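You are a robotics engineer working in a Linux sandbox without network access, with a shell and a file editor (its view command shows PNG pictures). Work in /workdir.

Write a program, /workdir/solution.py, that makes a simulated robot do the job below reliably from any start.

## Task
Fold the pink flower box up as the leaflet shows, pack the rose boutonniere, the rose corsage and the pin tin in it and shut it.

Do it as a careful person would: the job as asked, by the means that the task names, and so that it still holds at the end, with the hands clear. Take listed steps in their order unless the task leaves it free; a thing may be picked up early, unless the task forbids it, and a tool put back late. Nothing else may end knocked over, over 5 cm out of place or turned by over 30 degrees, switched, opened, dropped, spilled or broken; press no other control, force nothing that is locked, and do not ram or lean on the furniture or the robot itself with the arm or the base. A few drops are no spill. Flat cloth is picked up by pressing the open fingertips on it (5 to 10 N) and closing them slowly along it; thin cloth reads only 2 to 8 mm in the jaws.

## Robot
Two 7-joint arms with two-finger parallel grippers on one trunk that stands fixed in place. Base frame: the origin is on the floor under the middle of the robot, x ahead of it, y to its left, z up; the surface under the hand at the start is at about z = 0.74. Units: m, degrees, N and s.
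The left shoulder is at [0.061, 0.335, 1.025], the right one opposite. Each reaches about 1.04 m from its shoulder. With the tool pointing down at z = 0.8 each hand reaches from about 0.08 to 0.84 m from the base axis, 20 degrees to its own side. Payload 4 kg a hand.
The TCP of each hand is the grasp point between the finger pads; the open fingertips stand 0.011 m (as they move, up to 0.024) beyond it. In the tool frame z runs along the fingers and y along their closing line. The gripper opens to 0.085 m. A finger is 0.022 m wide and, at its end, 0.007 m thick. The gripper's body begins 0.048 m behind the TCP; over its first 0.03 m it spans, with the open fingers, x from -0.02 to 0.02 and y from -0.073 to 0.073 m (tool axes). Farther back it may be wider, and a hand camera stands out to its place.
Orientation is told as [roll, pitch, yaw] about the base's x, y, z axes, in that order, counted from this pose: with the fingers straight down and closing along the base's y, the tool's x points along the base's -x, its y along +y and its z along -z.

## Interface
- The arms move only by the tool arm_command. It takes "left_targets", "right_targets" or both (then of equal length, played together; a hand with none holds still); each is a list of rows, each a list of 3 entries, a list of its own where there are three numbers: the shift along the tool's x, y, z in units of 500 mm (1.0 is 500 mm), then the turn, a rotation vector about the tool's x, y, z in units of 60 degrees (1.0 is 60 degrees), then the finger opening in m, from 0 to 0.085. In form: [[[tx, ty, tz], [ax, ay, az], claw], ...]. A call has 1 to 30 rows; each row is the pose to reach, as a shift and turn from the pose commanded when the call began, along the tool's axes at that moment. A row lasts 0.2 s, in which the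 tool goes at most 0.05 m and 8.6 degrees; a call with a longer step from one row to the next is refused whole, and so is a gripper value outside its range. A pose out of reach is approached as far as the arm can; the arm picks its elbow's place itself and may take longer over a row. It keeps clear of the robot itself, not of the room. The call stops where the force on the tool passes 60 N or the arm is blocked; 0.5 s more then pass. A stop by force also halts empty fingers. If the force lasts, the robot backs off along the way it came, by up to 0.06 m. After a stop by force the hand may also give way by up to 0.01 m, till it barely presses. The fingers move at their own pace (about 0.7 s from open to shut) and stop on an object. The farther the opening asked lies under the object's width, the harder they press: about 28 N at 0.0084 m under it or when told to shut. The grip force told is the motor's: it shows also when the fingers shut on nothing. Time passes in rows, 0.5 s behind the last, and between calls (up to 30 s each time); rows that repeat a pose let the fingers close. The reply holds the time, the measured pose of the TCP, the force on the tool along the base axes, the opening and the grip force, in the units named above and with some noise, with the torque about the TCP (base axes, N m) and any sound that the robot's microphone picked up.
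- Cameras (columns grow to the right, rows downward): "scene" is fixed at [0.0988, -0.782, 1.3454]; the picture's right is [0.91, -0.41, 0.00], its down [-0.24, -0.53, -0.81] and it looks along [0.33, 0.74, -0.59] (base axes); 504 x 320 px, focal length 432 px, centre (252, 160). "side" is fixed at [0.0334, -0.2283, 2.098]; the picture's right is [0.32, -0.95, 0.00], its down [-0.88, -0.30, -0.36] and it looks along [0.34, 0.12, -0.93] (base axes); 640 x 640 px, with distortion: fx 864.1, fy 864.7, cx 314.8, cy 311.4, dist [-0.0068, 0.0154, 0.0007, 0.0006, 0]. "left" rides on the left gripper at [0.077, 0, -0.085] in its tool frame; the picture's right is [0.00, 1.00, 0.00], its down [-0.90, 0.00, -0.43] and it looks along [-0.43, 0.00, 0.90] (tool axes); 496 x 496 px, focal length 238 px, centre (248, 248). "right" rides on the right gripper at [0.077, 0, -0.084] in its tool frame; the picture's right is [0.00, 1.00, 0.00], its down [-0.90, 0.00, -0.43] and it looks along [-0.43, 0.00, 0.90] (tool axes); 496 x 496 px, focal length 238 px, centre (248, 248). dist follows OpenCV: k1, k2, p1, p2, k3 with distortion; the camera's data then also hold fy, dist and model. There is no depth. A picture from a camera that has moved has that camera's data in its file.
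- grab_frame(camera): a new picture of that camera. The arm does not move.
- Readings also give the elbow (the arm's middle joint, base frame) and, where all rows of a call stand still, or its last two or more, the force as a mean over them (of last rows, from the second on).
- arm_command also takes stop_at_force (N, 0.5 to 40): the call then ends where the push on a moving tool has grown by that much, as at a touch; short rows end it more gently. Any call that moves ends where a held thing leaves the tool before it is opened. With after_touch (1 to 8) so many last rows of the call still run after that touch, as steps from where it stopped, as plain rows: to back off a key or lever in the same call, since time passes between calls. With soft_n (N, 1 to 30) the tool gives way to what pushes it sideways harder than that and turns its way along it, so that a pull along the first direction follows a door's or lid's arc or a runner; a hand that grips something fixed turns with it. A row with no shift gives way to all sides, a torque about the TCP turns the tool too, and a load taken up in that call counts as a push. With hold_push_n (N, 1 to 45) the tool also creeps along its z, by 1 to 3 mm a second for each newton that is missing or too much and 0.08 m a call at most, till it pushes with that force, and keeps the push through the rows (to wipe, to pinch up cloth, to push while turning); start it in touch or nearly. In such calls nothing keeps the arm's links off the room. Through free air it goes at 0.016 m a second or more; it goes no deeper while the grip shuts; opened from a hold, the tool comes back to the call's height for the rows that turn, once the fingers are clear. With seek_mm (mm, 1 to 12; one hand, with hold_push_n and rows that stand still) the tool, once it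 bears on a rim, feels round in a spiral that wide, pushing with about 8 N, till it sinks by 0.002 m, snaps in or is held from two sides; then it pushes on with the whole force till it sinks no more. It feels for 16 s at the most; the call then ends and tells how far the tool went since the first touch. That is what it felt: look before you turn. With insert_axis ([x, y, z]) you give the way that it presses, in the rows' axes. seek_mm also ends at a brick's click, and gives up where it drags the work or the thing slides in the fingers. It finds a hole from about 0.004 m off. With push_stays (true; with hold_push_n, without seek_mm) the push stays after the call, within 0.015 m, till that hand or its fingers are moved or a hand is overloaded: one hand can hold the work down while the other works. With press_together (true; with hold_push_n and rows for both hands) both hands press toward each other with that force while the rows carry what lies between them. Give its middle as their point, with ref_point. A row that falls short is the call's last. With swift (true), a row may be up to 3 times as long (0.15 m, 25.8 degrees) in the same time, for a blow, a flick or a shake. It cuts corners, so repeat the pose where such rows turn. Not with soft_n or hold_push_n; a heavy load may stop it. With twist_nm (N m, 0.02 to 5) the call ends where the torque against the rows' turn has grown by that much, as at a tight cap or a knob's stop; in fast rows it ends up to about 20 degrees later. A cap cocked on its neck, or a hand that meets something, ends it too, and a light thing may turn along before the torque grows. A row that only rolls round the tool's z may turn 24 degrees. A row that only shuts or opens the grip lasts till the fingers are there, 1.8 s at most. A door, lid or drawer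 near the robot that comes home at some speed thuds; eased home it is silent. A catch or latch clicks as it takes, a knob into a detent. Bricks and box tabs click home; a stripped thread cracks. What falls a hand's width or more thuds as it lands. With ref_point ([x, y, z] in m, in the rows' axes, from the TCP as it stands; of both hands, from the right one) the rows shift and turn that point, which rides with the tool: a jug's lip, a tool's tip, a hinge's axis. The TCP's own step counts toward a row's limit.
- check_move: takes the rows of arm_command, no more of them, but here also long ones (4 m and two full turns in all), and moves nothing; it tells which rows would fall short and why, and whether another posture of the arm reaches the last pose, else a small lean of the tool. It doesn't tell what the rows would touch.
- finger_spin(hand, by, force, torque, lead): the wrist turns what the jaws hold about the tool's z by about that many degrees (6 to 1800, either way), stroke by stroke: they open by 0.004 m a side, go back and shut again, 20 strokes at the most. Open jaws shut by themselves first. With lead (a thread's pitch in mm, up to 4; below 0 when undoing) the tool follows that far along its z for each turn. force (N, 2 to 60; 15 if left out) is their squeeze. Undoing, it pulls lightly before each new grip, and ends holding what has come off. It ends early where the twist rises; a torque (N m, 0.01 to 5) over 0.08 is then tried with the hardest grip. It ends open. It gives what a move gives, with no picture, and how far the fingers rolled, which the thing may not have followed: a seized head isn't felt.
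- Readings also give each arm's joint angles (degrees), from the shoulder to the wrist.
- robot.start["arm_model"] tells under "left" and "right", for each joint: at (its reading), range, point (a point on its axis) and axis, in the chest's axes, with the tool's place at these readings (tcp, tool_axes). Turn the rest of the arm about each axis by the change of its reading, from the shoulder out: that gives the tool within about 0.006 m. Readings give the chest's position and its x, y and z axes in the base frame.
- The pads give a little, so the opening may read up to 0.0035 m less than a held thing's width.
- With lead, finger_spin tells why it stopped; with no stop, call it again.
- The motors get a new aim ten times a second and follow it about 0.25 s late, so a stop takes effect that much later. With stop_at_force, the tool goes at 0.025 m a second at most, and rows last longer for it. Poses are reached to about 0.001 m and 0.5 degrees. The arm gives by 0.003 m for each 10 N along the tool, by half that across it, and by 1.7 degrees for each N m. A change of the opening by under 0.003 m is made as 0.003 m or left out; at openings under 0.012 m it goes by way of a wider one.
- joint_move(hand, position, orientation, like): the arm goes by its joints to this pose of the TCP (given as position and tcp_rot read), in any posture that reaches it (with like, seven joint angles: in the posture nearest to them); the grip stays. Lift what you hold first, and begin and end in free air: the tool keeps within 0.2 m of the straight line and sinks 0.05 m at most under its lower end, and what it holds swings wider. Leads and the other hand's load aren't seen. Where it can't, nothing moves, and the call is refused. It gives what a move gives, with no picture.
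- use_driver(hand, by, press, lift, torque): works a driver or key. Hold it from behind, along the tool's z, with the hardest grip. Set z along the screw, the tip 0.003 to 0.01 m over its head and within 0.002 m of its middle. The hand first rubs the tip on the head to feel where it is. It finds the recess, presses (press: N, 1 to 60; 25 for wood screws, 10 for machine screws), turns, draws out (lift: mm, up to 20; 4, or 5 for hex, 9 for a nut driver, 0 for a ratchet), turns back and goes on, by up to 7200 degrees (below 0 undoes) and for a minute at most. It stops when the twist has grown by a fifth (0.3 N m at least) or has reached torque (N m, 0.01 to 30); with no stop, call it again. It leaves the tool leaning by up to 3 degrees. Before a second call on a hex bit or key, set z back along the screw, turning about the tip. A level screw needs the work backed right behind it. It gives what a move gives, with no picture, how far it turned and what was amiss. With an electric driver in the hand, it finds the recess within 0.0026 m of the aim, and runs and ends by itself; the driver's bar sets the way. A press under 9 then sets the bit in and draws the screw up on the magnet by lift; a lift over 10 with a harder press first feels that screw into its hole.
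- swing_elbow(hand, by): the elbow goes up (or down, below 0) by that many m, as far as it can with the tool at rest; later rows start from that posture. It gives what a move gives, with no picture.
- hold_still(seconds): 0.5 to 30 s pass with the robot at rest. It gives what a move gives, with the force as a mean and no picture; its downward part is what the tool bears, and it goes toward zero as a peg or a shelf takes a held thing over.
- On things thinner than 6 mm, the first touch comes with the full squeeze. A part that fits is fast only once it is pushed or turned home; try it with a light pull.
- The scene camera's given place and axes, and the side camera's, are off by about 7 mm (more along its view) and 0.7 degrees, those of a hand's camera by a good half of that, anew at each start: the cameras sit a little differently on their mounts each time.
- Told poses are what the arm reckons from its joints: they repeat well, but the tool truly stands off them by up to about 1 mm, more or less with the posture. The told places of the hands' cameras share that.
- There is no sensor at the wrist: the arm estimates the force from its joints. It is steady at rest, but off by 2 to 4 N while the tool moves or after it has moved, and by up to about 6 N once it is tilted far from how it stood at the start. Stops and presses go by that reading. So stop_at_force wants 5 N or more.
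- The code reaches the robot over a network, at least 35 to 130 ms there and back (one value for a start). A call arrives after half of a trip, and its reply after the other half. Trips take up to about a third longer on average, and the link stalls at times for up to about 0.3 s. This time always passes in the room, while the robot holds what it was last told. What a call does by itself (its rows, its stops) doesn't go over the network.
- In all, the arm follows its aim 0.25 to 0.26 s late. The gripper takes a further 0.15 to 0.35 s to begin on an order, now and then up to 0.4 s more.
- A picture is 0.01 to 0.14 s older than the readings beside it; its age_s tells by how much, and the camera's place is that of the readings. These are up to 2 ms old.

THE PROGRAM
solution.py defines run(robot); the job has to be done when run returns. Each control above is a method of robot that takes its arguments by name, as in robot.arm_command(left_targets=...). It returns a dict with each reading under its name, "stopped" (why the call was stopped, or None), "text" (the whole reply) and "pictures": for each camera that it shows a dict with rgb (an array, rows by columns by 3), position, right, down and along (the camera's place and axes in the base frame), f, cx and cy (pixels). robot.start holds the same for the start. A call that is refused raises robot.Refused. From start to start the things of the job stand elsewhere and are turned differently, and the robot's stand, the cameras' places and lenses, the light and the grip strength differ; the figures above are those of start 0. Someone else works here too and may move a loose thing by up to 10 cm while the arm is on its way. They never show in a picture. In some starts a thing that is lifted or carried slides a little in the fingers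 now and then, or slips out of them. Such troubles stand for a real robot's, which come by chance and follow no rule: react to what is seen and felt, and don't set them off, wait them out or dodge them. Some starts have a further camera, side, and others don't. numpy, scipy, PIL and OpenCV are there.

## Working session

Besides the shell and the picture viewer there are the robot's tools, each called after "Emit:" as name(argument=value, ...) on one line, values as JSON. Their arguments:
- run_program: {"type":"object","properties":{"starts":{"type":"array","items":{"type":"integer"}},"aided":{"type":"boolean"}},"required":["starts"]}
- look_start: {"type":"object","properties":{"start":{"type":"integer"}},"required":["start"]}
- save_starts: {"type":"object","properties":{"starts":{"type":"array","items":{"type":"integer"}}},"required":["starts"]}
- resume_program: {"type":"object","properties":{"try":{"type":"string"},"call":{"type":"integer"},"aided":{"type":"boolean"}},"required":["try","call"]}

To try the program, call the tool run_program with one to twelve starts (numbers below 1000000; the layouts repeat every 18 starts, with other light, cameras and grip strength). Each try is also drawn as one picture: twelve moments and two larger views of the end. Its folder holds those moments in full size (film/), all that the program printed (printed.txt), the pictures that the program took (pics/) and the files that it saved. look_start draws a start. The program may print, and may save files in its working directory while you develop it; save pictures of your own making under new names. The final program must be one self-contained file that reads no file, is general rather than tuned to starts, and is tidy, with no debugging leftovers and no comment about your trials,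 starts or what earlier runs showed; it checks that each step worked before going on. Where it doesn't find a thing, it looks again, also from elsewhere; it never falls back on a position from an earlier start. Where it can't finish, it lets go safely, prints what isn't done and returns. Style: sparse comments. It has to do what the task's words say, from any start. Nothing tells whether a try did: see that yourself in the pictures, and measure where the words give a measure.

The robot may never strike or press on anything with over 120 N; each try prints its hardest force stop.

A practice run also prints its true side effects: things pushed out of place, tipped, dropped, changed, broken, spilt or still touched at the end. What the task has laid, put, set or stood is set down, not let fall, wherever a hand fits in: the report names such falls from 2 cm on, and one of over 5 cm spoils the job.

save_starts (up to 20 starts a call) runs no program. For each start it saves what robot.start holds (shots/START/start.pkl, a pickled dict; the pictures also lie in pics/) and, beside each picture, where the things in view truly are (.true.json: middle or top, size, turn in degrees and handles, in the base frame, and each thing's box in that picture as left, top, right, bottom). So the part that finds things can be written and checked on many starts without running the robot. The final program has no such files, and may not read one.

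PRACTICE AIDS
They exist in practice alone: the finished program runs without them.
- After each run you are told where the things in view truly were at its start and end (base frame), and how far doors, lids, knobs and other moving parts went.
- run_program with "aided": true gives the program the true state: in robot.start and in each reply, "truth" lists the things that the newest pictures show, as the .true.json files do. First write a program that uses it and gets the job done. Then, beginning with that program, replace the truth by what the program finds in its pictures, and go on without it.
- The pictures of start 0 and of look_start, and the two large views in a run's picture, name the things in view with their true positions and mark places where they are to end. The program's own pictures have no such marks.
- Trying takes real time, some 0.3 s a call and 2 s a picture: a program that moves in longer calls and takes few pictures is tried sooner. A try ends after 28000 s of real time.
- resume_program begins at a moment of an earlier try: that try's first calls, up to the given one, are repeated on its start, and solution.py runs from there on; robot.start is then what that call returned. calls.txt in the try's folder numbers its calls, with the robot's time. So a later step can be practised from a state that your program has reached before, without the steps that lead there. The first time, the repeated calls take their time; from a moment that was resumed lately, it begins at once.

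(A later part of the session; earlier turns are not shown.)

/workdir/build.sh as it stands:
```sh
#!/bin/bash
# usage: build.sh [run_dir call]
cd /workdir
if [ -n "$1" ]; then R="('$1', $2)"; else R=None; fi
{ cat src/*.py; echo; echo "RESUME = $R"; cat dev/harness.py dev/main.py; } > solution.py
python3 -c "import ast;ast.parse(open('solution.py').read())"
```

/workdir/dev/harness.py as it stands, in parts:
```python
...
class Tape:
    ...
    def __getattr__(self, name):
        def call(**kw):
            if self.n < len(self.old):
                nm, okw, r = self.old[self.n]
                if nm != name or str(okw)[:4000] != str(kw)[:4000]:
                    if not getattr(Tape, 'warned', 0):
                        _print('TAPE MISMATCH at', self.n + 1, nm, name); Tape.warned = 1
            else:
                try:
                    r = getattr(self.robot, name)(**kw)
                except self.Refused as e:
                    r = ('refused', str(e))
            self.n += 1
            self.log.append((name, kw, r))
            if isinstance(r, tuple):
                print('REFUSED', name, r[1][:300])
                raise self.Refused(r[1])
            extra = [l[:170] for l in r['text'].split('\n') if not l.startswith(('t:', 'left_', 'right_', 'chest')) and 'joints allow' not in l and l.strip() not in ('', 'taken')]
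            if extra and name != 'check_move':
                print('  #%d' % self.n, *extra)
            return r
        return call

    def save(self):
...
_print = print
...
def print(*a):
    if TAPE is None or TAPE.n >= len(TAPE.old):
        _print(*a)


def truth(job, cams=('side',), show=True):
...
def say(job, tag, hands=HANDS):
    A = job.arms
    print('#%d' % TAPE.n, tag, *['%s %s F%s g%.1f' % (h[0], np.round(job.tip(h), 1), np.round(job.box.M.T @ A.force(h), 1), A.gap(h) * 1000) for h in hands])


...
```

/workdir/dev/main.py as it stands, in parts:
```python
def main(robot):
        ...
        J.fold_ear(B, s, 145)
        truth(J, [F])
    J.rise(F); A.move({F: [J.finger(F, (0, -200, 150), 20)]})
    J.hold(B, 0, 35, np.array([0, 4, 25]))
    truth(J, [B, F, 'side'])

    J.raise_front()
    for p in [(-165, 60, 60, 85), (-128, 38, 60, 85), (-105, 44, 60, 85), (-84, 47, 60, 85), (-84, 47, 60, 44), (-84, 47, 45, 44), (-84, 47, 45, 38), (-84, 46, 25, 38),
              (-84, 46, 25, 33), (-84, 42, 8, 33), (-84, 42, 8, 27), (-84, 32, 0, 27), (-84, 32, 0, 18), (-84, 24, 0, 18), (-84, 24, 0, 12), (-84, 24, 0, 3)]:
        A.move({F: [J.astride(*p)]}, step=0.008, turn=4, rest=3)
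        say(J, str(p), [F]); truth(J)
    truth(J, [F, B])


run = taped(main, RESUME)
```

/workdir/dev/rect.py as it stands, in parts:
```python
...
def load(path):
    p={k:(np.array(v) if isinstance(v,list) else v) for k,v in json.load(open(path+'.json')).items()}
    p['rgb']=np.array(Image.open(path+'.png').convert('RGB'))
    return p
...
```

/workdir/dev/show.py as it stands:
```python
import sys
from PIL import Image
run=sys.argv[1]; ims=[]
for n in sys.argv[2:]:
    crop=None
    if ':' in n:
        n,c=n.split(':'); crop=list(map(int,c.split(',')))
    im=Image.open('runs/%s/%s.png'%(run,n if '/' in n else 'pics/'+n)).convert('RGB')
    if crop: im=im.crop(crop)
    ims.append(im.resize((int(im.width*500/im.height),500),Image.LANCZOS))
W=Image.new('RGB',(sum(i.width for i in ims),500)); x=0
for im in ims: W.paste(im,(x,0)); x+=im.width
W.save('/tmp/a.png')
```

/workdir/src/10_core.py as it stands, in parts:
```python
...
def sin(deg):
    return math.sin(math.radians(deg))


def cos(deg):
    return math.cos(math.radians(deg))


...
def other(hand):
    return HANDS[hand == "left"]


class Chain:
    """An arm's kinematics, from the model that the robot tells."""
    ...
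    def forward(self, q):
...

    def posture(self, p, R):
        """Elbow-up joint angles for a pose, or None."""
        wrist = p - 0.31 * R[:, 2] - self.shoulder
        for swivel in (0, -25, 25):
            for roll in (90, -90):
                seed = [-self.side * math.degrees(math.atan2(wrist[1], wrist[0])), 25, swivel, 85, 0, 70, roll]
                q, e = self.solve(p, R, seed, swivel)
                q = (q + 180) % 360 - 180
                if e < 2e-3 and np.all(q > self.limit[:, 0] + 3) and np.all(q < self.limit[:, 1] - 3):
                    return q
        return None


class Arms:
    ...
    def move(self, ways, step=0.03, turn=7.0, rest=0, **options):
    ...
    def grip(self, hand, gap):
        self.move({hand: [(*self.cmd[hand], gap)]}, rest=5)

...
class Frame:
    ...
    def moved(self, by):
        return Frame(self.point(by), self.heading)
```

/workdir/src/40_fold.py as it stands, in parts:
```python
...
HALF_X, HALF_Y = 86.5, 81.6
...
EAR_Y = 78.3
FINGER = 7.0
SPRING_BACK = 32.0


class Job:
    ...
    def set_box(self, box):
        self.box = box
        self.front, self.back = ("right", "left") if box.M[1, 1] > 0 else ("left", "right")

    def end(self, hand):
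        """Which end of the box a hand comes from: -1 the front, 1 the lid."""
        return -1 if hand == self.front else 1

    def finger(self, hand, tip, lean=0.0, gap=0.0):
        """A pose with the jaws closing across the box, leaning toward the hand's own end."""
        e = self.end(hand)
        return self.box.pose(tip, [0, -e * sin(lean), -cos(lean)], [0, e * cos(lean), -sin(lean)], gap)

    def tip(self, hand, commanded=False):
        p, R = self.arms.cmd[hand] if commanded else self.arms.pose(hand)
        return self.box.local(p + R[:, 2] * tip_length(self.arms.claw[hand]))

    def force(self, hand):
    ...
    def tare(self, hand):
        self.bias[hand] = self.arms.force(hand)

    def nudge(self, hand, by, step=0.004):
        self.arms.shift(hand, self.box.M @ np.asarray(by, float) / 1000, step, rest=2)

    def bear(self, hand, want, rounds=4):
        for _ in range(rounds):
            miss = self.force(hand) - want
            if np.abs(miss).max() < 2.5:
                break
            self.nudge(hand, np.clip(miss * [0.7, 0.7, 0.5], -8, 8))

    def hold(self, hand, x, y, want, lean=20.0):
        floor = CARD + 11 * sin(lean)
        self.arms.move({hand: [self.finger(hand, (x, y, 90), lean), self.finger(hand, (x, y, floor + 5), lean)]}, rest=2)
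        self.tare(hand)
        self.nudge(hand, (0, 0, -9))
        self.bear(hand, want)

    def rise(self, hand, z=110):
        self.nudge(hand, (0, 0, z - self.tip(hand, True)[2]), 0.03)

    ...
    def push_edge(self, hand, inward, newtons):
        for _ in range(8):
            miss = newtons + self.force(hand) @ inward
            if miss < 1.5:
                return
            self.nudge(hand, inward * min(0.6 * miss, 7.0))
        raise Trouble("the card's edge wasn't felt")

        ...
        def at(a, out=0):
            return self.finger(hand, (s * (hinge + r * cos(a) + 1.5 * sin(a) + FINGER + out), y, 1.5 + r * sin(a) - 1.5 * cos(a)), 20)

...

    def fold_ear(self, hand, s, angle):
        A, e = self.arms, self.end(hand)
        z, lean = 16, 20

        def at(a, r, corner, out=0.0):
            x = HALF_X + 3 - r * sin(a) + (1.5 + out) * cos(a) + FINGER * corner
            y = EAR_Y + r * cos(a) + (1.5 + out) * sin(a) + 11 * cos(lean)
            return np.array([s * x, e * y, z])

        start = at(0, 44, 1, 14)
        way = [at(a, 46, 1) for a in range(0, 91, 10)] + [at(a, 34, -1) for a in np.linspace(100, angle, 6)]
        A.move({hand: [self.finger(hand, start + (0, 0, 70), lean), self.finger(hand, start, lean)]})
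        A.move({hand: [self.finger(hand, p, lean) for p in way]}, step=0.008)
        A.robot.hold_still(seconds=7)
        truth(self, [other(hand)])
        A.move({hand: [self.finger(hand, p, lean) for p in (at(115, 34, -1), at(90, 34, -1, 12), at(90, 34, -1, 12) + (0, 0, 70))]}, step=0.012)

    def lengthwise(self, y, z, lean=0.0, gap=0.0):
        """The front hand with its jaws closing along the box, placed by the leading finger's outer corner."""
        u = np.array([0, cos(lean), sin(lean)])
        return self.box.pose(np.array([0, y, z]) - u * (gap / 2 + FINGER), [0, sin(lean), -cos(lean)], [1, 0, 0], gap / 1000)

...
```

Emit:
resume_program(try="013_start4", call=17, aided=true)

```text
start 4: the program crashed; ended at 209 s after 73 calls; force stops 1, the hardest at 77 N; side effects: wedding box is still touched; picture: runs/019_start4/film.png
truly, at the start (base frame, m): pink flower box middle [0.4, -0.045, 0.741], turned -1.0 degrees; rose boutonniere middle [0.478, -0.348, 0.753], turned 6.0 degrees; pink flower box inside top [0.4, -0.044, 0.743], turned -1.0 degrees; rose corsage middle [0.573, 0.391, 0.755], turned 154.0 degrees; pin tin middle [0.27, -0.434, 0.75], turned -97.0 degrees; pink flower box back wall middle [0.403, 0.065, 0.741], turned to -0.0 degrees (shut 90.0, open 0.0); pink flower box right back ear middle [0.518, 0.059, 0.741], turned to 0.0 degrees (shut 90.0, open 0.0); pink flower box lid middle [0.406, 0.171, 0.741], turned to 0.0 degrees (shut 90.0, open 0.0); pink flower box right lid wing middle [0.51, 0.172, 0.741], turned to 0.0 degrees (shut 90.0, open 0.0); pink flower box right side middle [0.516, -0.048, 0.741], turned to -0.0 degrees (shut 90.0, open 0.0); pink flower box inner wall middle [0.396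, -0.22, 0.741], turned to -0.0 degrees (shut 90.0, open 0.0); flower box leaflet middle [0.719, 0.076, 0.873], turned -93.0 degrees; pink flower box left back ear middle [0.288, 0.065, 0.741], turned to 0.0 degrees (shut 90.0, open 0.0); pink flower box wall top middle [0.397, -0.188, 0.741], turned to -0.0 degrees (shut 90.0, open 0.0); pink flower box left lid wing middle [0.301, 0.177, 0.741], turned to 0.0 degrees (shut 90.0, open 0.0); pink flower box left side middle [0.285, -0.042, 0.741], turned to -0.0 degrees (shut 90.0, open 0.0)
truly, at the end (base frame, m): pink flower box middle [0.449, 0.002, 0.741], turned -5.0 degrees; rose boutonniere middle [0.478, -0.348, 0.753], turned 6.0 degrees; pink flower box inside top [0.449, 0.004, 0.743], turned -5.0 degrees; rose corsage middle [0.573, 0.391, 0.755], turned 154.0 degrees; pin tin middle [0.27, -0.434, 0.75], turned -97.0 degrees; pink flower box left side middle [0.361, 0.011, 0.771], turned to 85.8 degrees (shut 90.0, open 0.0); pink flower box inner wall middle [0.432, -0.172, 0.742], turned to -0.0 degrees (shut 90.0, open 0.0); pink flower box wall top middle [0.435, -0.14, 0.742], turned to 0.9 degrees (shut 90.0, open 0.0); pink flower box left front ear middle [0.349, -0.096, 0.77], turned to -3.4 degrees (shut 90.0, open 0.0); pink flower box front wall middle [0.438, -0.108, 0.742], turned to 0.0 degrees (shut 90.0, open 0.0); pink flower box left back ear middle [0.37, 0.118, 0.77], turned to -1.5 degrees (shut 90.0, open 0.0); pink flower box right front ear middle [0.51, -0.086, 0.779], turned to 82.6 degrees (shut 90.0, open 0.0); pink flower box back wall middle [0.459, 0.113, 0.741], turned to 0.1 degrees (shut 90.0, open 0.0); pink flower box right side middle [0.545, -0.007, 0.769], turned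 to 68.7 degrees (shut 90.0, open 0.0); pink flower box right back ear middle [0.559, 0.1, 0.767], turned to -8.0 degrees (shut 90.0, open 0.0); pink flower box lid middle [0.469, 0.218, 0.742], turned to -0.1 degrees (shut 90.0, open 0.0)
truly, parts that move: pink flower box back wall turns from 90 (shut) to 0 (open) degrees: -0 at the start, -1.5 to 0.2 on the way, 0.1 at the end; pink flower box right back ear turns from 90 (shut) to 0 (open) degrees: 0 at the start, -23.8 to 0.1 on the way, -8 at the end; pink flower box lid turns from 90 (shut) to 0 (open) degrees: 0 at the start, -0.4 to 0 on the way, -0.1 at the end; pink flower box right lid wing turns from 90 (shut) to 0 (open) degrees: 0 at the start, 0 to 0 on the way, 0 at the end; pink flower box right side turns from 90 (shut) to 0 (open) degrees: -0 at the start, -0 to 145 on the way, 68.7 at the end; pink flower box inner wall turns from 90 (shut) to 0 (open) degrees: -0 at the start, -0 to -0 on the way, -0 at the end; pink flower box left back ear turns from 90 (shut) to 0 (open) degrees: 0 at the start, -27.9 to 0.1 on the way, -1.5 at the end; pink flower box wall top turns from 90 (shut) to 0 (open) degrees: -0 at the start, -0 to 1 on the way, 0.9 at the end
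e hardest at 77 N
   #50 T lbe=-12 lfe=-8 ls=80 rbe=-10 rfe=83 rs=80 box [3 1 3] -1.0 1
  #51 stops so far: 1, the hardest at 77 N
   #52 T lbe=-12 ls=86 rbe=-10 rfe=83 rs=80 box [34 58  2] 4.0 0
  #53 stops so far: 1, the hardest at 77 N
  #54 stops so far: 1, the hardest at 77 N
  #55 stops so far: 1, the hardest at 77 N
  #56 stops so far: 1, the hardest at 77 N
  #57 stops so far: 1, the hardest at 77 N
  #58 stops so far: 1, the hardest at 77 N
  #59 stops so far: 1, the hardest at 77 N
  #60 stops so far: 1, the hardest at 77 N
   #61 T lbe=-12 ls=86 rbe=-8 rfe=83 rs=68 box [34 58  1] 4.0 0
  #62 stops so far: 1, the hardest at 77 N
   #63 T lbe=-12 ls=86 rbe=-8 rfe=83 rs=68 box [34 58  1] 4.0 0
  #64 stops so far: 1, the hardest at 77 N
  #65 stops so far: 1, the hardest at 77 N
  #66 stops so far: 1, the hardest at 77 N
   #67 T lfe=-3 ls=86 rbe=-8 rfe=83 rs=69 box [47 49  1] -5.0 0
  #68 stops so far: 1, the hardest at 77 N
   #69 T lfe=-3 ls=86 rfe=83 rs=69 box [48 49  1] -5.0 0
  #70 stops so far: 1, the hardest at 77 N
  #71 stops so far: 1, the hardest at 77 N
  #72 stops so far: 1, the hardest at 77 N
  #73 stops so far: 1, the hardest at 77 N
  #74 stops so far: 1, the hardest at 77 N
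  #75 stops so far: 1, the hardest at 77 N
  #76 stops so far: 1, the hardest at 77 N
  #77 stops so far: 1, the hardest at 77 N
   #80 T lfe=-3 ls=86 rbe=-8 rfe=83 rs=69 box [48 48  1] -5.0 0
  #81 stops so far: 1, the hardest at 77 N
  #82 stops so far: 1, the hardest at 77 N
  #83 stops so far: 1, the hardest at 77 N
  #84 stops so far: 1, the hardest at 77 N
  #85 stops so far: 1, the hardest at 77 N
  #86 stops so far: 1, the hardest at 77 N
  #87 stops so far: 1, the hardest at 77 N
  #88 stops so far: 1, the hardest at 77 N
  #89 stops so far: 1, the hardest at 77 N
  #90 stops so far: 1, the hardest at 77 N
Traceback (most recent call last):
  File "solution.py", line 447, in run
    main(TAPE)
    ~~~~^^^^^^
  File "solution.py", line 480, in main
    J.raise_front()
    ~~~~~~~~~~~~~^^
  File "solution.py", line 347, in raise_front
    self.push_edge(F, inward, 10)
    ~~~~~~~~~~~~~~^^^^^^^^^^^^^^^
  File "solution.py", line 281, in push_edge
    raise Trouble("the card's edge wasn't felt")
<run_path>.Trouble: the card's edge wasn't felt
```

```bash
cd /workdir; head -22 runs/019_start4/printed.txt | cut -c1-330; sed -n 44,52p runs/019_start4/calls.txt;  ls runs/019_start4/pics | grep png | tr '\n' ' '
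```

```text
#19 bent r [-61.5 -45.3  25.8] F[-9.5 -5.8 15.9] g0.0
   #20 T lbe=-28 lfe=-28 ls=147 box [0 0 1] -1.0 0
#31 edge hinge 83.9 give 8.9 r [149.3  -0.1   1.5] F[13.3 -1.8 -0.8] g0.0
#34 bent r [ 62.3 -45.6  27.8] F[ 5.7 -4.6 12.5] g0.0
   #35 T lbe=-12 lfe=-12 ls=86 rbe=-24 rfe=-24 rs=145 box [ 0 -1  1] -1.0 0
   #40 T lbe=-12 lfe=-12 ls=86 rbe=-10 rfe=-10 rs=85 box [ 0 -1  1] -1.0 0
   #44 T lbe=-12 lfe=-12 ls=86 rbe=-10 rfe=141 rs=80 box [ 0 -1  1] -1.0 0
   #46 T lbe=-12 lfe=-12 ls=86 rbe=-10 rfe=83 rs=80 box [ 0 -1  1] -1.0 0
  #47 right hand out of reach, approached as far as the arm can: row 8 (row 8: joint 4 at its end (1 is at the shoulder); short by 0.006 m and 0.0 degrees)
  #48 stops so far: 1, the hardest at 77 N stopped in row 6 (right hand): the force on the tool passed its limit at 77 N (the readings are from after the stop); the commanded pose is now the measured one
  #49 stops so far: 1, the hardest at 77 N
   #50 T lbe=-12 lfe=-8 ls=80 rbe=-10 rfe=83 rs=80 box [3 1 3] -1.0 1
  #51 stops so far: 1, the hardest at 77 N
   #52 T lbe=-12 ls=86 rbe=-10 rfe=83 rs=80 box [34 58  2] 4.0 0
  #53 stops so far: 1, the hardest at 77 N
  #54 stops so far: 1, the hardest at 77 N
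  #55 stops so far: 1, the hardest at 77 N
  #56 stops so far: 1, the hardest at 77 N
  #57 stops so far: 1, the hardest at 77 N
  #58 stops so far: 1, the hardest at 77 N
  #59 stops so far: 1, the hardest at 77 N
  #60 stops so far: 1, the hardest at 77 N
44 111.8 s grab_frame
45 114.7 s arm_command
46 114.8 s grab_frame
47 117.2 s arm_command
48 118.8 s arm_command
49 126.5 s hold_still
50 126.6 s grab_frame
51 130.7 s arm_command
52 130.8 s grab_frame
029_left.png 049_left.png 055_left.png 061_left.png 063_left.png 069_left.png 071_left.png 083_right.png 085_right.png 090_right.png 093_right.png 103_left.png 104_right.png 105_side.png 
```

```bash
cd /workdir; cat > /tmp/t.py <<'EOF'
import pickle
exec(open('src/10_core.py').read())
s=pickle.load(open('shots/4/start.pkl','rb'))
c=Chain(s,'right')
print(c.limit, c.shoulder)
for q4 in (c.limit[3,1],c.limit[3,1]-3,c.limit[3,1]-6,20,5):
    q=c.at.copy(); q[3]=q4
    p,R,pts,ax=c.forward(q)
    print(q4, np.linalg.norm(p-0.31*R[:,2]-c.shoulder), np.linalg.norm(pts[5]-pts[1]), np.linalg.norm(pts[5]-p))
import json,glob
for k in range(18):
    T={}
    for f in glob.glob('shots/%d/pics/*.true.json'%k):
        d=json.load(open(f))
        for t in (d if isinstance(d,list) else d['things']): T[t['name']]=t
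    b=T['pink flower box']; L=T.get('flower box leaflet',{})
    lid=T.get('pink flower box lid'); h=np.degrees(np.arctan2(*(np.array(lid['centre'])-b['centre'])[1::-1])) if lid else 0
    print(k,'box',b['centre'][:2],'head %.0f'%h,'leaf',L.get('centre',[0,0])[:2],L.get('yaw'),*[(n[5:9],T[n]['centre'][:2]) for n in ('rose boutonniere','rose corsage','pin tin') if n in T])
EOF
python3 /tmp/t.py
```

```text
[[-175.  175.]
 [-126.  126.]
 [-175.  175.]
 [   2.  145.]
 [-175.  175.]
 [-117.  117.]
 [-175.  175.]] [ 0.06323372 -0.33417472  1.0247    ]
145.0 0.24808811418921417 0.2476047539296441 0.30950042003209205
142.0 0.2644707358761115 0.26399658476461774 0.3095004200320921
139.0 0.2809022878977365 0.28043819863605196 0.30950042003209216
20 0.72494265171259 0.7250519496139236 0.3095004200320922
5 0.7344886208236321 0.7346709194748654 0.30950042003209227
0 box [0.463, -0.114] head 76 leaf [0, 0] None ('bout', [0.449, -0.391]) ('cors', [0.588, 0.284]) ('in', [0.357, -0.377])
1 box [0.556, 0.029] head 76 leaf [0, 0] None ('bout', [0.534, -0.244]) ('cors', [0.67, 0.513]) ('in', [0.437, -0.273])
2 box [0.525, 0.008] head -52 leaf [0, 0] None ('bout', [0.529, -0.336]) ('cors', [0.582, 0.376]) ('in', [0.44, -0.34])
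3 box [0.612, -0.086] head 93 leaf [0, 0] None ('bout', [0.614, -0.345]) ('cors', [0.554, 0.343]) ('in', [0.463, -0.372])
4 box [0.4, -0.045] head 88 leaf [0.719, 0.076] -93.0 ('bout', [0.478, -0.348]) ('cors', [0.573, 0.391]) ('in', [0.27, -0.434])
5 box [0.374, 0.155] head -76 leaf [0.75, 0.205] -102.0 ('bout', [0.636, -0.195]) ('cors', [0.452, 0.417]) ('in', [0.405, -0.307])
6 box [0.377, -0.125] head 109 leaf [0, 0] None ('bout', [0.381, -0.398]) ('cors', [0.657, 0.313]) ('in', [0.47, -0.344])
7 box [0.395, -0.091] head 58 leaf [0.761, -0.109] -107.0 ('bout', [0.52, -0.277]) ('cors', [0.495, 0.359]) ('in', [0.37, -0.368])
8 box [0.411, -0.052] head 91 leaf [0.691, 0.012] -81.0 ('bout', [0.519, -0.305]) ('cors', [0.341, 0.386]) ('in', [0.298, -0.32])
9 box [0.34, -0.202] head 77 leaf [0, 0] None ('bout', [0.489, -0.494]) ('cors', [0.322, 0.243]) ('in', [0.586, -0.463])
10 box [0.511, -0.169] head 69 leaf [0, 0] None ('bout', [0.711, -0.424]) ('cors', [0.557, 0.231]) ('in', [0.562, -0.546])
11 box [0.562, -0.049] head 99 leaf [0, 0] None ('bout', [0.561, -0.289]) ('cors', [0.566, 0.363]) ('in', [0.578, -0.418])
12 box [0.418, 0.051] head -109 leaf [0, 0] None ('bout', [0.586, -0.239]) ('cors', [0.457, 0.427]) ('in', [0.352, -0.442])
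13 box [0.437, -0.073] head 98 leaf [0, 0] None ('bout', [0.556, -0.389]) ('cors', [0.459, 0.35]) ('in', [0.297, -0.38])
14 box [0.579, -0.064] head 113 leaf [0, 0] None ('bout', [0.45, -0.332]) ('cors', [0.554, 0.435]) ('in', [0.627, -0.435])
15 box [0.567, -0.056] head 108 leaf [0, 0] None ('bout', [0.558, -0.303]) ('cors', [0.78, 0.219]) ('in', [0.452, -0.349])
16 box [0.527, 0.234] head -117 leaf [0, 0] None ('bout', [0.594, -0.198]) ('cors', [0.446, 0.52]) ('in', [0.499, -0.212])
17 box [0.61, 0.078] head -84 leaf [0, 0] None ('bout', [0.724, -0.297]) ('cors', [0.718, 0.47]) ('in', [0.8, -0.382])
```

```bash
cd /workdir; python3 - <<'EOF'
s=open('/workdir/src/40_fold.py').read()
s=s.replace('''        e = self.end(hand)
        return self.box.pose(tip, [0, -e * sin(lean), -cos(lean)], [0, e * cos(lean), -sin(lean)], gap)
''','''        e = self.end(hand)
        while True:
            pose = self.box.pose(tip, [0, -e * sin(lean), -cos(lean)], [0, e * cos(lean), -sin(lean)], gap)
            if lean <= 0 or self.arms.chain[hand].extent(*pose[:2]) > FOLDED:
                return pose
            lean -= 1
''')
i=s.index("    def fold_ear"); j=s.index("    def lengthwise")
s=s[:i]+'''    def fold_ear(self, hand, s, angle):
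        A, e = self.arms, self.end(hand)
        z, lean = 27, 20

        def at(a, r, corner, out=0.0):
            x = HALF_X + 3 - r * sin(a) + (1.5 + out) * cos(a) + FINGER * corner
            y = EAR_Y + r * cos(a) + (1.5 + out) * sin(a) + 11 * cos(lean)
            return np.array([s * x, e * y, z])

        start = at(-12, 42, 1, 16)
        way = [at(a, 40, 1) for a in range(0, 91, 10)] + [at(a, r, -1) for a, r in zip(np.linspace(100, angle, 6), np.linspace(30, 47, 6))]
        A.move({hand: [self.finger(hand, start + (0, 0, 70), lean), self.finger(hand, start, lean)]})
        A.move({hand: [self.finger(hand, p, lean) for p in way]}, step=0.008)
        A.robot.hold_still(seconds=6)
        say(self, 'ear', [hand])
        truth(self, [other(hand)])
        A.move({hand: [self.finger(hand, p, lean) for p in (at(125, 49, -1), at(105, 50, -1), at(85, 50, -1, 12), at(85, 50, -1, 12) + (0, 0, 70))]}, step=0.012)

'''+s[j:]
s=s.replace("SPRING_BACK = 32.0\n","FOLDED = 0.268\n")
open('/workdir/src/40_fold.py','w').write(s)
s=open('/workdir/src/10_core.py').read()
s=s.replace('''    def posture(self''','''    def extent(self, p, R):
        """The distance from the shoulder to the wrist."""
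        return np.linalg.norm(p - 0.31 * R[:, 2] - self.shoulder)

    def posture(self''')
open('/workdir/src/10_core.py','w').write(s)
s=open('/workdir/dev/harness.py').read()
s=s.replace("l.startswith(('t:',","l.startswith(('stops so far', 't:',")
s=s.replace("""                print('  #%d' % self.n, *extra)
""","""                print('  #%d' % self.n, *extra)
            if 'passed its limit' in r['text'] and self.n > len(self.old):
                raise SystemError('force stop')
""")
open('/workdir/dev/harness.py','w').write(s)
EOF
./build.sh 019_start4 40
```

```text
(no output)
```

Emit:
resume_program(try="019_start4", call=40, aided=true)

```text
start 4: the program ran to its end; ended at 256 s after 101 calls; force stops 0; side effects: wedding box is still touched; wedding box front is still touched; wedding box inner is still touched; picture: runs/020_start4/film.png
truly, at the start (base frame, m): pink flower box middle [0.4, -0.045, 0.741], turned -1.0 degrees; rose boutonniere middle [0.478, -0.348, 0.753], turned 6.0 degrees; pink flower box inside top [0.4, -0.044, 0.743], turned -1.0 degrees; rose corsage middle [0.573, 0.391, 0.755], turned 154.0 degrees; pin tin middle [0.27, -0.434, 0.75], turned -97.0 degrees; pink flower box back wall middle [0.403, 0.065, 0.741], turned to -0.0 degrees (shut 90.0, open 0.0); pink flower box right back ear middle [0.518, 0.059, 0.741], turned to 0.0 degrees (shut 90.0, open 0.0); pink flower box lid middle [0.406, 0.171, 0.741], turned to 0.0 degrees (shut 90.0, open 0.0); pink flower box right lid wing middle [0.51, 0.172, 0.741], turned to 0.0 degrees (shut 90.0, open 0.0); pink flower box right side middle [0.516, -0.048, 0.741], turned to -0.0 degrees (shut 90.0, open 0.0); pink flower box inner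 wall middle [0.396, -0.22, 0.741], turned to -0.0 degrees (shut 90.0, open 0.0); flower box leaflet middle [0.719, 0.076, 0.873], turned -93.0 degrees; pink flower box left back ear middle [0.288, 0.065, 0.741], turned to 0.0 degrees (shut 90.0, open 0.0); pink flower box wall top middle [0.397, -0.188, 0.741], turned to -0.0 degrees (shut 90.0, open 0.0); pink flower box left lid wing middle [0.301, 0.177, 0.741], turned to 0.0 degrees (shut 90.0, open 0.0); pink flower box left side middle [0.285, -0.042, 0.741], turned to -0.0 degrees (shut 90.0, open 0.0)
truly, at the end (base frame, m): pink flower box middle [0.4, -0.046, 0.741], turned -2.0 degrees; rose boutonniere middle [0.478, -0.348, 0.753], turned 6.0 degrees; pink flower box inside top [0.4, -0.044, 0.743], turned -2.0 degrees; rose corsage middle [0.573, 0.391, 0.755], turned 154.0 degrees; pin tin middle [0.27, -0.434, 0.75], turned -97.0 degrees; pink flower box wall top middle [0.398, -0.125, 0.799], turned to 95.3 degrees (shut 90.0, open 0.0); pink flower box inner wall middle [0.399, -0.112, 0.772], turned to 66.0 degrees (shut 90.0, open 0.0); pink flower box front wall middle [0.398, -0.128, 0.771], turned to 89.0 degrees (shut 90.0, open 0.0); pink flower box right front ear middle [0.455, -0.126, 0.77], turned to 89.6 degrees (shut 90.0, open 0.0); pink flower box left back ear middle [0.345, 0.037, 0.77], turned to 82.7 degrees (shut 90.0, open 0.0); pink flower box right back ear middle [0.46, 0.034, 0.77], turned to 82.5 degrees (shut 90.0, open 0.0); pink flower box back wall middle [0.403, 0.065, 0.742], turned to 0.2 degrees (shut 90.0, open 0.0); pink flower box left side middle [0.314, -0.044, 0.771], turned to 90.2 degrees (shut 90.0, open 0.0); pink flower box right side middle [0.487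, -0.048, 0.771], turned to 90.2 degrees (shut 90.0, open 0.0); pink flower box lid middle [0.406, 0.17, 0.742], turned to -0.2 degrees (shut 90.0, open 0.0); pink flower box left lid wing middle [0.302, 0.176, 0.742], turned to -0.0 degrees (shut 90.0, open 0.0)
truly, parts that move: pink flower box back wall turns from 90 (shut) to 0 (open) degrees: -0 at the start, -0 to 0.2 on the way, 0.2 at the end; pink flower box right back ear turns from 90 (shut) to 0 (open) degrees: 0 at the start, -23.8 to 141.6 on the way, 82.5 at the end; pink flower box lid turns from 90 (shut) to 0 (open) degrees: 0 at the start, -0.2 to 0 on the way, -0.2 at the end; pink flower box right lid wing turns from 90 (shut) to 0 (open) degrees: 0 at the start, 0 to 0 on the way, -0 at the end; pink flower box right side turns from 90 (shut) to 0 (open) degrees: -0 at the start, -0 to 145 on the way, 90.2 at the end; pink flower box inner wall turns from 90 (shut) to 0 (open) degrees: -0 at the start, -0 to 66 on the way, 66 at the end; pink flower box left back ear turns from 90 (shut) to 0 (open) degrees: 0 at the start, -27.9 to 142 on the way, 82.7 at the end; pink flower box wall top turns from 90 (shut) to 0 (open) degrees: -0 at the start, -0 to 98.3 on the way, 95.3 at the end
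rfe=83 rs=84 wt=46 box [ 0 -1  1] -2.0 0
#110 (-128, 38, 60, 85) r [  -0.5 -106.6   75. ] F[ 3.9 -2.5 -0.5] g85.3
   #111 T fw=42 iw=5 lbe=83 lfe=84 ls=84 rbe=82 rfe=83 rs=84 wt=46 box [ 0 -1  1] -2.0 0
#112 (-105, 44, 60, 85) r [ -0.6 -84.2  80.9] F[ 1.8 -3.2 -1.3] g85.3
   #113 T fw=62 iw=5 lbe=83 lfe=85 ls=84 rbe=82 rfe=84 rs=83 wt=45 box [ 0 -1  1] -2.0 0
#114 (-84, 47, 60, 85) r [  0.3 -63.4  83.7] F[ 1.2 -5.9 -1.6] g85.3
   #115 T fw=87 iw=5 lbe=83 lfe=89 ls=83 rbe=82 rfe=90 rs=82 wt=45 box [ 0 -1  1] -2.0 0
#116 (-84, 47, 60, 44) r [ -0.3 -73.3  65.8] F[ 0.  -5.1 -1. ] g44.4
   #117 T fw=88 iw=5 lbe=83 lfe=91 ls=83 rbe=82 rfe=91 rs=82 wt=44 box [ 0 -1  1] -2.0 0
#118 (-84, 47, 45, 44) r [ -0.  -68.4  62.7] F[ 4.3 -4.9  2.4] g44.0
   #119 T fw=88 iw=7 lbe=83 lfe=93 ls=84 rbe=82 rfe=94 rs=83 wt=56 box [ 0 -1  1] -2.0 0
#120 (-84, 47, 45, 38) r [ -0.5 -70.5  60.5] F[ 2.1 -5.2  0.6] g38.4
   #121 T fw=88 iw=8 lbe=83 lfe=93 ls=84 rbe=82 rfe=94 rs=83 wt=59 box [ 0 -1  1] -2.0 0
#122 (-84, 46, 25, 38) r [  0.2 -66.6  56.9] F[ 0.3 -5.9  9. ] g38.8
   #123 T fw=91 iw=18 lbe=83 lfe=99 ls=85 rbe=82 rfe=99 rs=85 wt=66 box [ 0 -1  1] -2.0 0
#124 (-84, 46, 25, 33) r [  0.2 -68.3  55.1] F[ 0.  -4.4  7.3] g34.0
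   #125 T fw=89 iw=15 lbe=83 lfe=95 ls=86 rbe=82 rfe=95 rs=86 wt=76 box [ 0 -1  1] -2.0 0
#126 (-84, 42, 8, 33) r [  0.3 -66.9  46.3] F[-1.  -3.5  5.2] g32.8
   #127 T fw=90 iw=23 lbe=83 lfe=93 ls=90 rbe=82 rfe=93 rs=90 wt=91 box [ 0 -1  1] -2.0 0
#128 (-84, 42, 8, 27) r [  0.5 -69.6  46.2] F[-0.4 -2.4  4.3] g27.6
   #129 T fw=90 iw=23 lbe=83 lfe=92 ls=90 rbe=82 rfe=91 rs=90 wt=97 box [ 0 -1  1] -2.0 0
#130 (-84, 32, 0, 27) r [  1.5 -69.4  35.4] F[ 0.7 -4.1  8. ] g28.1
   #131 T fw=90 iw=42 lbe=83 lfe=90 ls=90 rbe=82 rfe=90 rs=90 wt=98 box [ 0 -1  1] -2.0 0
#132 (-84, 32, 0, 18) r [  1.2 -73.7  34. ] F[ 1.8 -1.   2.6] g20.0
   #133 T fw=90 iw=59 lbe=83 lfe=90 ls=90 rbe=82 rfe=90 rs=90 wt=98 box [ 0 -1  1] -2.0 0
#134 (-84, 24, 0, 18) r [  1.5 -73.6  29.4] F[ 0.  -3.8 10.7] g20.4
   #135 T fw=90 iw=62 lbe=83 lfe=90 ls=90 rbe=82 rfe=90 rs=90 wt=97 box [ 0 -1  1] -2.0 0
#136 (-84, 24, 0, 12) r [  1.4 -74.6  29.2] F[ 0.8 -2.1 12.9] g19.2
   #137 T fw=89 iw=65 lbe=83 lfe=90 ls=90 rbe=82 rfe=90 rs=90 wt=96 box [ 0 -1  1] -2.0 0
#138 (-84, 24, 0, 3) r [  1.4 -74.8  29.3] F[ 0.5  4.1 11.1] g19.2
   #139 T fw=89 iw=66 lbe=83 lfe=90 ls=90 rbe=82 rfe=90 rs=90 wt=96 box [ 0 -1  1] -2.0 0
   #141 T fw=89 iw=66 lbe=83 ls=90 rbe=82 rfe=90 rs=90 wt=95 box [ 0 -1  1] -2.0 0
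```

```bash
cd /workdir; head -48 runs/020_start4/printed.txt | cut -c1-130; python3 dev/show.py 020_start4 $(ls runs/020_start4/pics | grep png | tail -3 | sed 's/.png//')
```

```text
TAPE MISMATCH at 21 arm_command arm_command
   #40 T lbe=-12 lfe=-12 ls=86 rbe=-10 rfe=-10 rs=85 box [ 0 -1  1] -1.0 0
#43 ear r [ 53.5 -50.7  27. ] F[ 1.9 -3.7 -0.7] g0.0
   #44 T lbe=-12 lfe=-12 ls=86 rbe=-10 rfe=141 rs=81 box [ 0 -1  1] -1.0 0
   #46 T lbe=-12 lfe=-12 ls=86 rbe=-10 rfe=83 rs=81 box [ 0 -1  1] -1.0 0
#49 ear r [-54.5 -50.7  27.7] F[ 2.5 -3.1 -1.1] g0.0
   #50 T lbe=-12 lfe=143 ls=80 rbe=-10 rfe=83 rs=81 box [ 1 -1  1] -1.0 0
   #52 T lbe=-12 lfe=84 ls=80 rbe=-10 rfe=83 rs=81 box [ 1 -1  1] -1.0 0
#60 ear l [54.2 51.3 27.6] F[ 0.1  1.8 -0.5] g0.0
   #61 T lbe=-12 lfe=84 ls=80 rbe=141 rfe=83 rs=81 box [0 0 1] -1.0 0
   #63 T lbe=-12 lfe=84 ls=80 rbe=83 rfe=83 rs=81 box [0 0 1] -1.0 0
#66 ear l [-54.4  50.8  27.1] F[-0.1  2.2  2.1] g0.0
   #67 T lbe=142 lfe=84 ls=81 rbe=82 rfe=83 rs=81 box [0 0 1] -1.0 0
   #69 T lbe=83 lfe=84 ls=81 rbe=82 rfe=83 rs=81 box [0 0 1] -1.0 0
   #78 T lbe=83 lfe=84 ls=81 rbe=82 rfe=83 rs=81 box [0 0 1] -1.0 0
   #86 T fw=6 iw=16 lbe=83 lfe=84 ls=81 rbe=82 rfe=83 rs=81 wt=28 box [0 0 1] -1.0 0
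   #88 T iw=2 lbe=83 lfe=84 ls=81 rbe=82 rfe=83 rs=81 wt=10 box [0 0 1] -1.0 0
#90 edge r [   0.1 -214.1    2.4] F[ 2.  -6.8 -0.4] g0.0
#91 (-192, 20) r [   0.  -207.1   21.2] F[  0.1 -17.8   6. ] g0.0
   #92 T iw=11 lbe=83 lfe=84 ls=81 rbe=82 rfe=83 rs=81 wt=21 box [0 0 1] -1.0 0
#93 (-175, 44) r [  -0.  -184.1   44.6] F[-0.1 -5.3  0. ] g0.0
   #94 T fw=2 iw=17 lbe=83 lfe=84 ls=81 rbe=82 rfe=83 rs=81 wt=44 box [0 0 1] -2.0 0
#95 (-153, 65, 10) r [  -0.3 -159.9   64.1] F[-0.8 -3.2 -0.1] g0.0
   #96 T fw=16 iw=16 lbe=83 lfe=84 ls=81 rbe=82 rfe=83 rs=81 wt=50 box [0 0 1] -2.0 0
#97 (-126, 80, 25) r [  -0.3 -132.8   77.4] F[-1.1 -5.6 -0.2] g0.0
   #98 T fw=32 iw=14 lbe=83 lfe=84 ls=81 rbe=82 rfe=83 rs=81 wt=52 box [0 0 1] -2.0 0
#99 (-97, 86, 35) r [  -0.2 -103.3   82.8] F[ 1.1 -5.1  0.7] g0.0
   #100 T fw=47 iw=14 lbe=83 lfe=84 ls=81 rbe=82 rfe=83 rs=81 wt=60 box [0 0 1] -2.0 0
#101 (-68, 82, 25) r [ -0.1 -74.6  79.9] F[ 1.5 -5.2  1.2] g0.0
   #102 T fw=63 iw=14 lbe=83 lfe=84 ls=81 rbe=82 rfe=84 rs=81 wt=68 box [0 0 1] -2.0 0
#103 (-49, 63, 10) r [ -0.2 -53.1  67.1] F[-0.4 -1.4 11.9] g0.0
   #104 T fw=77 iw=16 lbe=83 lfe=103 ls=83 rbe=82 rfe=104 rs=83 wt=79 box [0 0 1] -2.0 0
   #107 T fw=42 iw=5 lbe=83 lfe=84 ls=84 rbe=82 rfe=83 rs=84 wt=46 box [ 0 -1  1] -2.0 0
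#108 (-165, 60, 60, 85) r [  -0.1 -143.2   97.4] F[ 3.2 -3.1 -1.5] g85.3
   #109 T fw=42 iw=5 lbe=83 lfe=84 ls=84 rbe=82 rfe=83 rs=84 wt=46 box [ 0 -1  1] -2.0 0
#110 (-128, 38, 60, 85) r [  -0.5 -106.6   75. ] F[ 3.9 -2.5 -0.5] g85.3
   #111 T fw=42 iw=5 lbe=83 lfe=84 ls=84 rbe=82 rfe=83 rs=84 wt=46 box [ 0 -1  1] -2.0 0
#112 (-105, 44, 60, 85) r [ -0.6 -84.2  80.9] F[ 1.8 -3.2 -1.3] g85.3
   #113 T fw=62 iw=5 lbe=83 lfe=85 ls=84 rbe=82 rfe=84 rs=83 wt=45 box [ 0 -1  1] -2.0 0
#114 (-84, 47, 60, 85) r [  0.3 -63.4  83.7] F[ 1.2 -5.9 -1.6] g85.3
   #115 T fw=87 iw=5 lbe=83 lfe=89 ls=83 rbe=82 rfe=90 rs=82 wt=45 box [ 0 -1  1] -2.0 0
#116 (-84, 47, 60, 44) r [ -0.3 -73.3  65.8] F[ 0.  -5.1 -1. ] g44.4
   #117 T fw=88 iw=5 lbe=83 lfe=91 ls=83 rbe=82 rfe=91 rs=82 wt=44 box [ 0 -1  1] -2.0 0
#118 (-84, 47, 45, 44) r [ -0.  -68.4  62.7] F[ 4.3 -4.9  2.4] g44.0
   #119 T fw=88 iw=7 lbe=83 lfe=93 ls=84 rbe=82 rfe=94 rs=83 wt=56 box [ 0 -1  1] -2.0 0
#120 (-84, 47, 45, 38) r [ -0.5 -70.5  60.5] F[ 2.1 -5.2  0.6] g38.4
   #121 T fw=88 iw=8 lbe=83 lfe=93 ls=84 rbe=82 rfe=94 rs=83 wt=59 box [ 0 -1  1] -2.0 0
#122 (-84, 46, 25, 38) r [  0.2 -66.6  56.9] F[ 0.3 -5.9  9. ] g38.8
```

View /tmp/a.png

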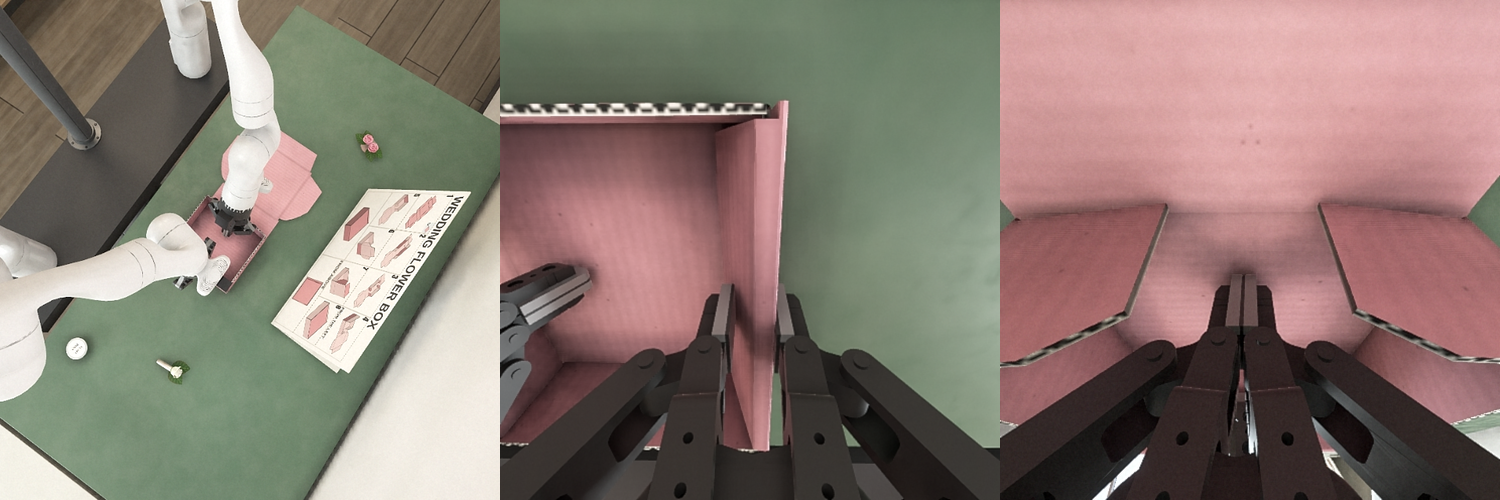

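```bash
cd /workdir; python3 - <<'EOF'
s=open('/workdir/dev/main.py').read()
s=s.replace("(-84, 32, 0, 18), (-84, 24, 0, 18), (-84, 24, 0, 12), (-84, 24, 0, 3)]","(-84, 20, 0, 28), (-84, 22, 0, 28), (-84, 21, 0, 20), (-84, 24, 0, 14), (-84, 26, 0, 10), (-84, 26, 0, 2), (-84, 26, 0, 30)]")
open('/workdir/dev/main.py','w').write(s)
s=open('/workdir/dev/harness.py').read()
s=s.replace("_print('TAPE MISMATCH at', self.n + 1, nm, name)","_print('TAPE MISMATCH at', self.n + 1, nm, name, 'of', len(self.old))")
open('/workdir/dev/harness.py','w').write(s)
EOF
./build.sh 020_start4 131
```

```text
(no output)
```

Emit:
resume_program(try="020_start4", call=131, aided=true)

```text
start 4: the program ran to its end; ended at 263 s after 16 calls; force stops 0; side effects: wedding box is still touched; wedding box front is still touched; picture: runs/021_start4/film.png
truly, at the start (base frame, m): pink flower box middle [0.4, -0.045, 0.741], turned -1.0 degrees; rose boutonniere middle [0.478, -0.348, 0.753], turned 6.0 degrees; pink flower box inside top [0.4, -0.044, 0.743], turned -1.0 degrees; rose corsage middle [0.573, 0.391, 0.755], turned 154.0 degrees; pin tin middle [0.27, -0.434, 0.75], turned -97.0 degrees; pink flower box back wall middle [0.403, 0.065, 0.741], turned to -0.0 degrees (shut 90.0, open 0.0); pink flower box right back ear middle [0.518, 0.059, 0.741], turned to 0.0 degrees (shut 90.0, open 0.0); pink flower box lid middle [0.406, 0.171, 0.741], turned to 0.0 degrees (shut 90.0, open 0.0); pink flower box right lid wing middle [0.51, 0.172, 0.741], turned to 0.0 degrees (shut 90.0, open 0.0); pink flower box right side middle [0.516, -0.048, 0.741], turned to -0.0 degrees (shut 90.0, open 0.0); pink flower box inner wall middle [0.396, -0.22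, 0.741], turned to -0.0 degrees (shut 90.0, open 0.0); flower box leaflet middle [0.719, 0.076, 0.873], turned -93.0 degrees; pink flower box left back ear middle [0.288, 0.065, 0.741], turned to 0.0 degrees (shut 90.0, open 0.0); pink flower box wall top middle [0.397, -0.188, 0.741], turned to -0.0 degrees (shut 90.0, open 0.0); pink flower box left lid wing middle [0.301, 0.177, 0.741], turned to 0.0 degrees (shut 90.0, open 0.0); pink flower box left side middle [0.285, -0.042, 0.741], turned to -0.0 degrees (shut 90.0, open 0.0)
truly, at the end (base frame, m): pink flower box middle [0.399, -0.048, 0.741], turned -2.0 degrees; rose boutonniere middle [0.478, -0.348, 0.753], turned 6.0 degrees; pink flower box inside top [0.4, -0.047, 0.743], turned -2.0 degrees; rose corsage middle [0.573, 0.391, 0.755], turned 154.0 degrees; pin tin middle [0.27, -0.434, 0.75], turned -97.0 degrees; pink flower box wall top middle [0.397, -0.126, 0.8], turned to 79.6 degrees (shut 90.0, open 0.0); pink flower box inner wall middle [0.397, -0.123, 0.772], turned to 99.6 degrees (shut 90.0, open 0.0); pink flower box front wall middle [0.397, -0.13, 0.771], turned to 89.7 degrees (shut 90.0, open 0.0); pink flower box right front ear middle [0.454, -0.129, 0.771], turned to 89.6 degrees (shut 90.0, open 0.0); pink flower box left back ear middle [0.345, 0.036, 0.771], turned to 82.7 degrees (shut 90.0, open 0.0); pink flower box right back ear middle [0.46, 0.032, 0.771], turned to 82.5 degrees (shut 90.0, open 0.0); pink flower box back wall middle [0.403, 0.062, 0.742], turned to 0.2 degrees (shut 90.0, open 0.0); pink flower box left side middle [0.313, -0.045, 0.771], turned to 89.8 degrees (shut 90.0, open 0.0); pink flower box right side middle [0.486, -0.051, 0.771], turned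 to 89.1 degrees (shut 90.0, open 0.0); pink flower box lid middle [0.407, 0.168, 0.742], turned to -0.2 degrees (shut 90.0, open 0.0); pink flower box left lid wing middle [0.303, 0.175, 0.742], turned to -0.0 degrees (shut 90.0, open 0.0)
truly, parts that move: pink flower box back wall turns from 90 (shut) to 0 (open) degrees: -0 at the start, -0 to 0.5 on the way, 0.2 at the end; pink flower box right back ear turns from 90 (shut) to 0 (open) degrees: 0 at the start, -9.5 to 141.6 on the way, 82.5 at the end; pink flower box lid turns from 90 (shut) to 0 (open) degrees: 0 at the start, -0.3 to 0 on the way, -0.2 at the end; pink flower box right lid wing turns from 90 (shut) to 0 (open) degrees: 0 at the start, 0 to 0 on the way, -0 at the end; pink flower box right side turns from 90 (shut) to 0 (open) degrees: -0 at the start, -0 to 90.2 on the way, 89.1 at the end; pink flower box inner wall turns from 90 (shut) to 0 (open) degrees: -0 at the start, -0 to 109.5 on the way, 99.6 at the end; pink flower box left back ear turns from 90 (shut) to 0 (open) degrees: 0 at the start, -12.4 to 142 on the way, 82.7 at the end; pink flower box wall top turns from 90 (shut) to 0 (open) degrees: -0 at the start, -0 to 98.3 on the way, 79.6 at the end
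   #131 T fw=90 iw=42 lbe=83 lfe=90 ls=90 rbe=82 rfe=90 rs=90 wt=98 box [ 0 -1  1] -2.0 0
#132 (-84, 20, 0, 28) r [  1.8 -69.3  23.3] F[-0.4 -2.9  5.3] g28.1
   #133 T fw=90 iw=53 lbe=83 lfe=90 ls=90 rbe=82 rfe=90 rs=90 wt=98 box [ 0 -1  1] -2.0 0
#134 (-84, 22, 0, 28) r [  1.7 -69.3  23.3] F[ 1.6 -1.4  2.4] g28.1
   #135 T fw=90 iw=53 lbe=83 lfe=90 ls=90 rbe=82 rfe=90 rs=90 wt=98 box [ 0 -1  1] -2.0 0
#136 (-84, 21, 0, 20) r [  0.8 -73.   22.4] F[1.2 0.8 1.6] g22.0
   #137 T fw=89 iw=64 lbe=83 lfe=90 ls=90 rbe=82 rfe=90 rs=90 wt=97 box [ 0 -1  1] -2.0 0
#138 (-84, 24, 0, 14) r [  0.2 -74.9  22.6] F[ 1.8  3.1 -1.5] g20.0
   #139 T fw=89 iw=75 lbe=83 lfe=90 ls=90 rbe=82 rfe=90 rs=90 wt=89 box [ 0 -2  1] -2.0 0
#140 (-84, 26, 0, 10) r [ -0.2 -76.7  24. ] F[ 0.6  3.1 -6. ] g17.6
   #141 T fw=89 iw=87 lbe=83 lfe=90 ls=90 rbe=82 rfe=90 rs=90 wt=81 box [ 0 -2  2] -2.0 0
#142 (-84, 26, 0, 2) r [ -0.7 -81.8  24.8] F[ 2.7  1.3 -3.7] g9.2
   #143 T fw=90 iw=110 lbe=83 lfe=90 ls=90 rbe=82 rfe=90 rs=90 wt=71 box [-1 -3  1] -2.0 0
  #144 heard: click, click
#144 (-84, 26, 0, 30) r [ -0.4 -70.7  25.4] F[ 0.6 -5.9 -0.9] g30.8
   #145 T fw=90 iw=100 lbe=83 lfe=90 ls=90 rbe=82 rfe=90 rs=89 wt=80 box [-1 -3  1] -2.0 0
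   #147 T fw=90 iw=100 lbe=83 lfe=90 ls=90 rbe=82 rfe=90 rs=89 wt=80 box [-1 -3  1] -2.0 0
```

```bash
cd /workdir; python3 - <<'EOF'
s=open('/workdir/dev/main.py').read()
s=s.replace('''    truth(J, [F, B])


run''','''    truth(J, [F, B])
    J.rise(F, 90); A.grip(F, 0)
    A.move({F: [J.finger(F, (0, -78, 90), 0), J.finger(F, (0, -78, 66), 0)]}, rest=2)
    J.tare(F); J.nudge(F, (0, 0, -6)); J.bear(F, np.array([0, 0, 12]))
    say(J, 'top'); truth(J)
    J.rise(F, 90); truth(J)
    J.rise(B, 110)
    J.hold(B, 0, 255, np.array([0, 4, 28]))
    J.set_box(J.box.moved((-0.5, -3, 0)))

    def corner(y, z, lean):
        return J.finger(F, np.array([0, y, z]) - 11 * np.array([0, cos(lean), sin(lean)]), lean)
    A.move({F: [corner(-95, 90, 35), corner(-90, 50, 35)]}, rest=2)
    J.tare(F)
    J.push_edge(F, np.array([0, 1.0, 0]), 4)
    say(J, 'front'); truth(J)
    y0 = J.tip(F, True)[1] + 11 * cos(35)
    v = np.array([y0 - HALF_Y, 50 - 1.5])
    def arc(a, out=0):
        return corner(HALF_Y + (v[0] - out) * cos(a) + v[1] * sin(a), 1.5 - (v[0] - out) * sin(a) + v[1] * cos(a), max(0, 35 - a / 2))
    for a in range(0, 90, 15):
        A.move({F: [arc(b) for b in range(a + 5, a + 16, 5)]})
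        say(J, 'tip %d' % (a + 15)); truth(J)
    A.robot.hold_still(seconds=5)
    A.move({F: [arc(b) for b in range(85, 44, -5)] + [arc(42, 25)]})
    truth(J, ['side', 'scene'])


run''')
open('/workdir/dev/main.py','w').write(s)
EOF
./build.sh 021_start4 147
```

```text
(no output)
```

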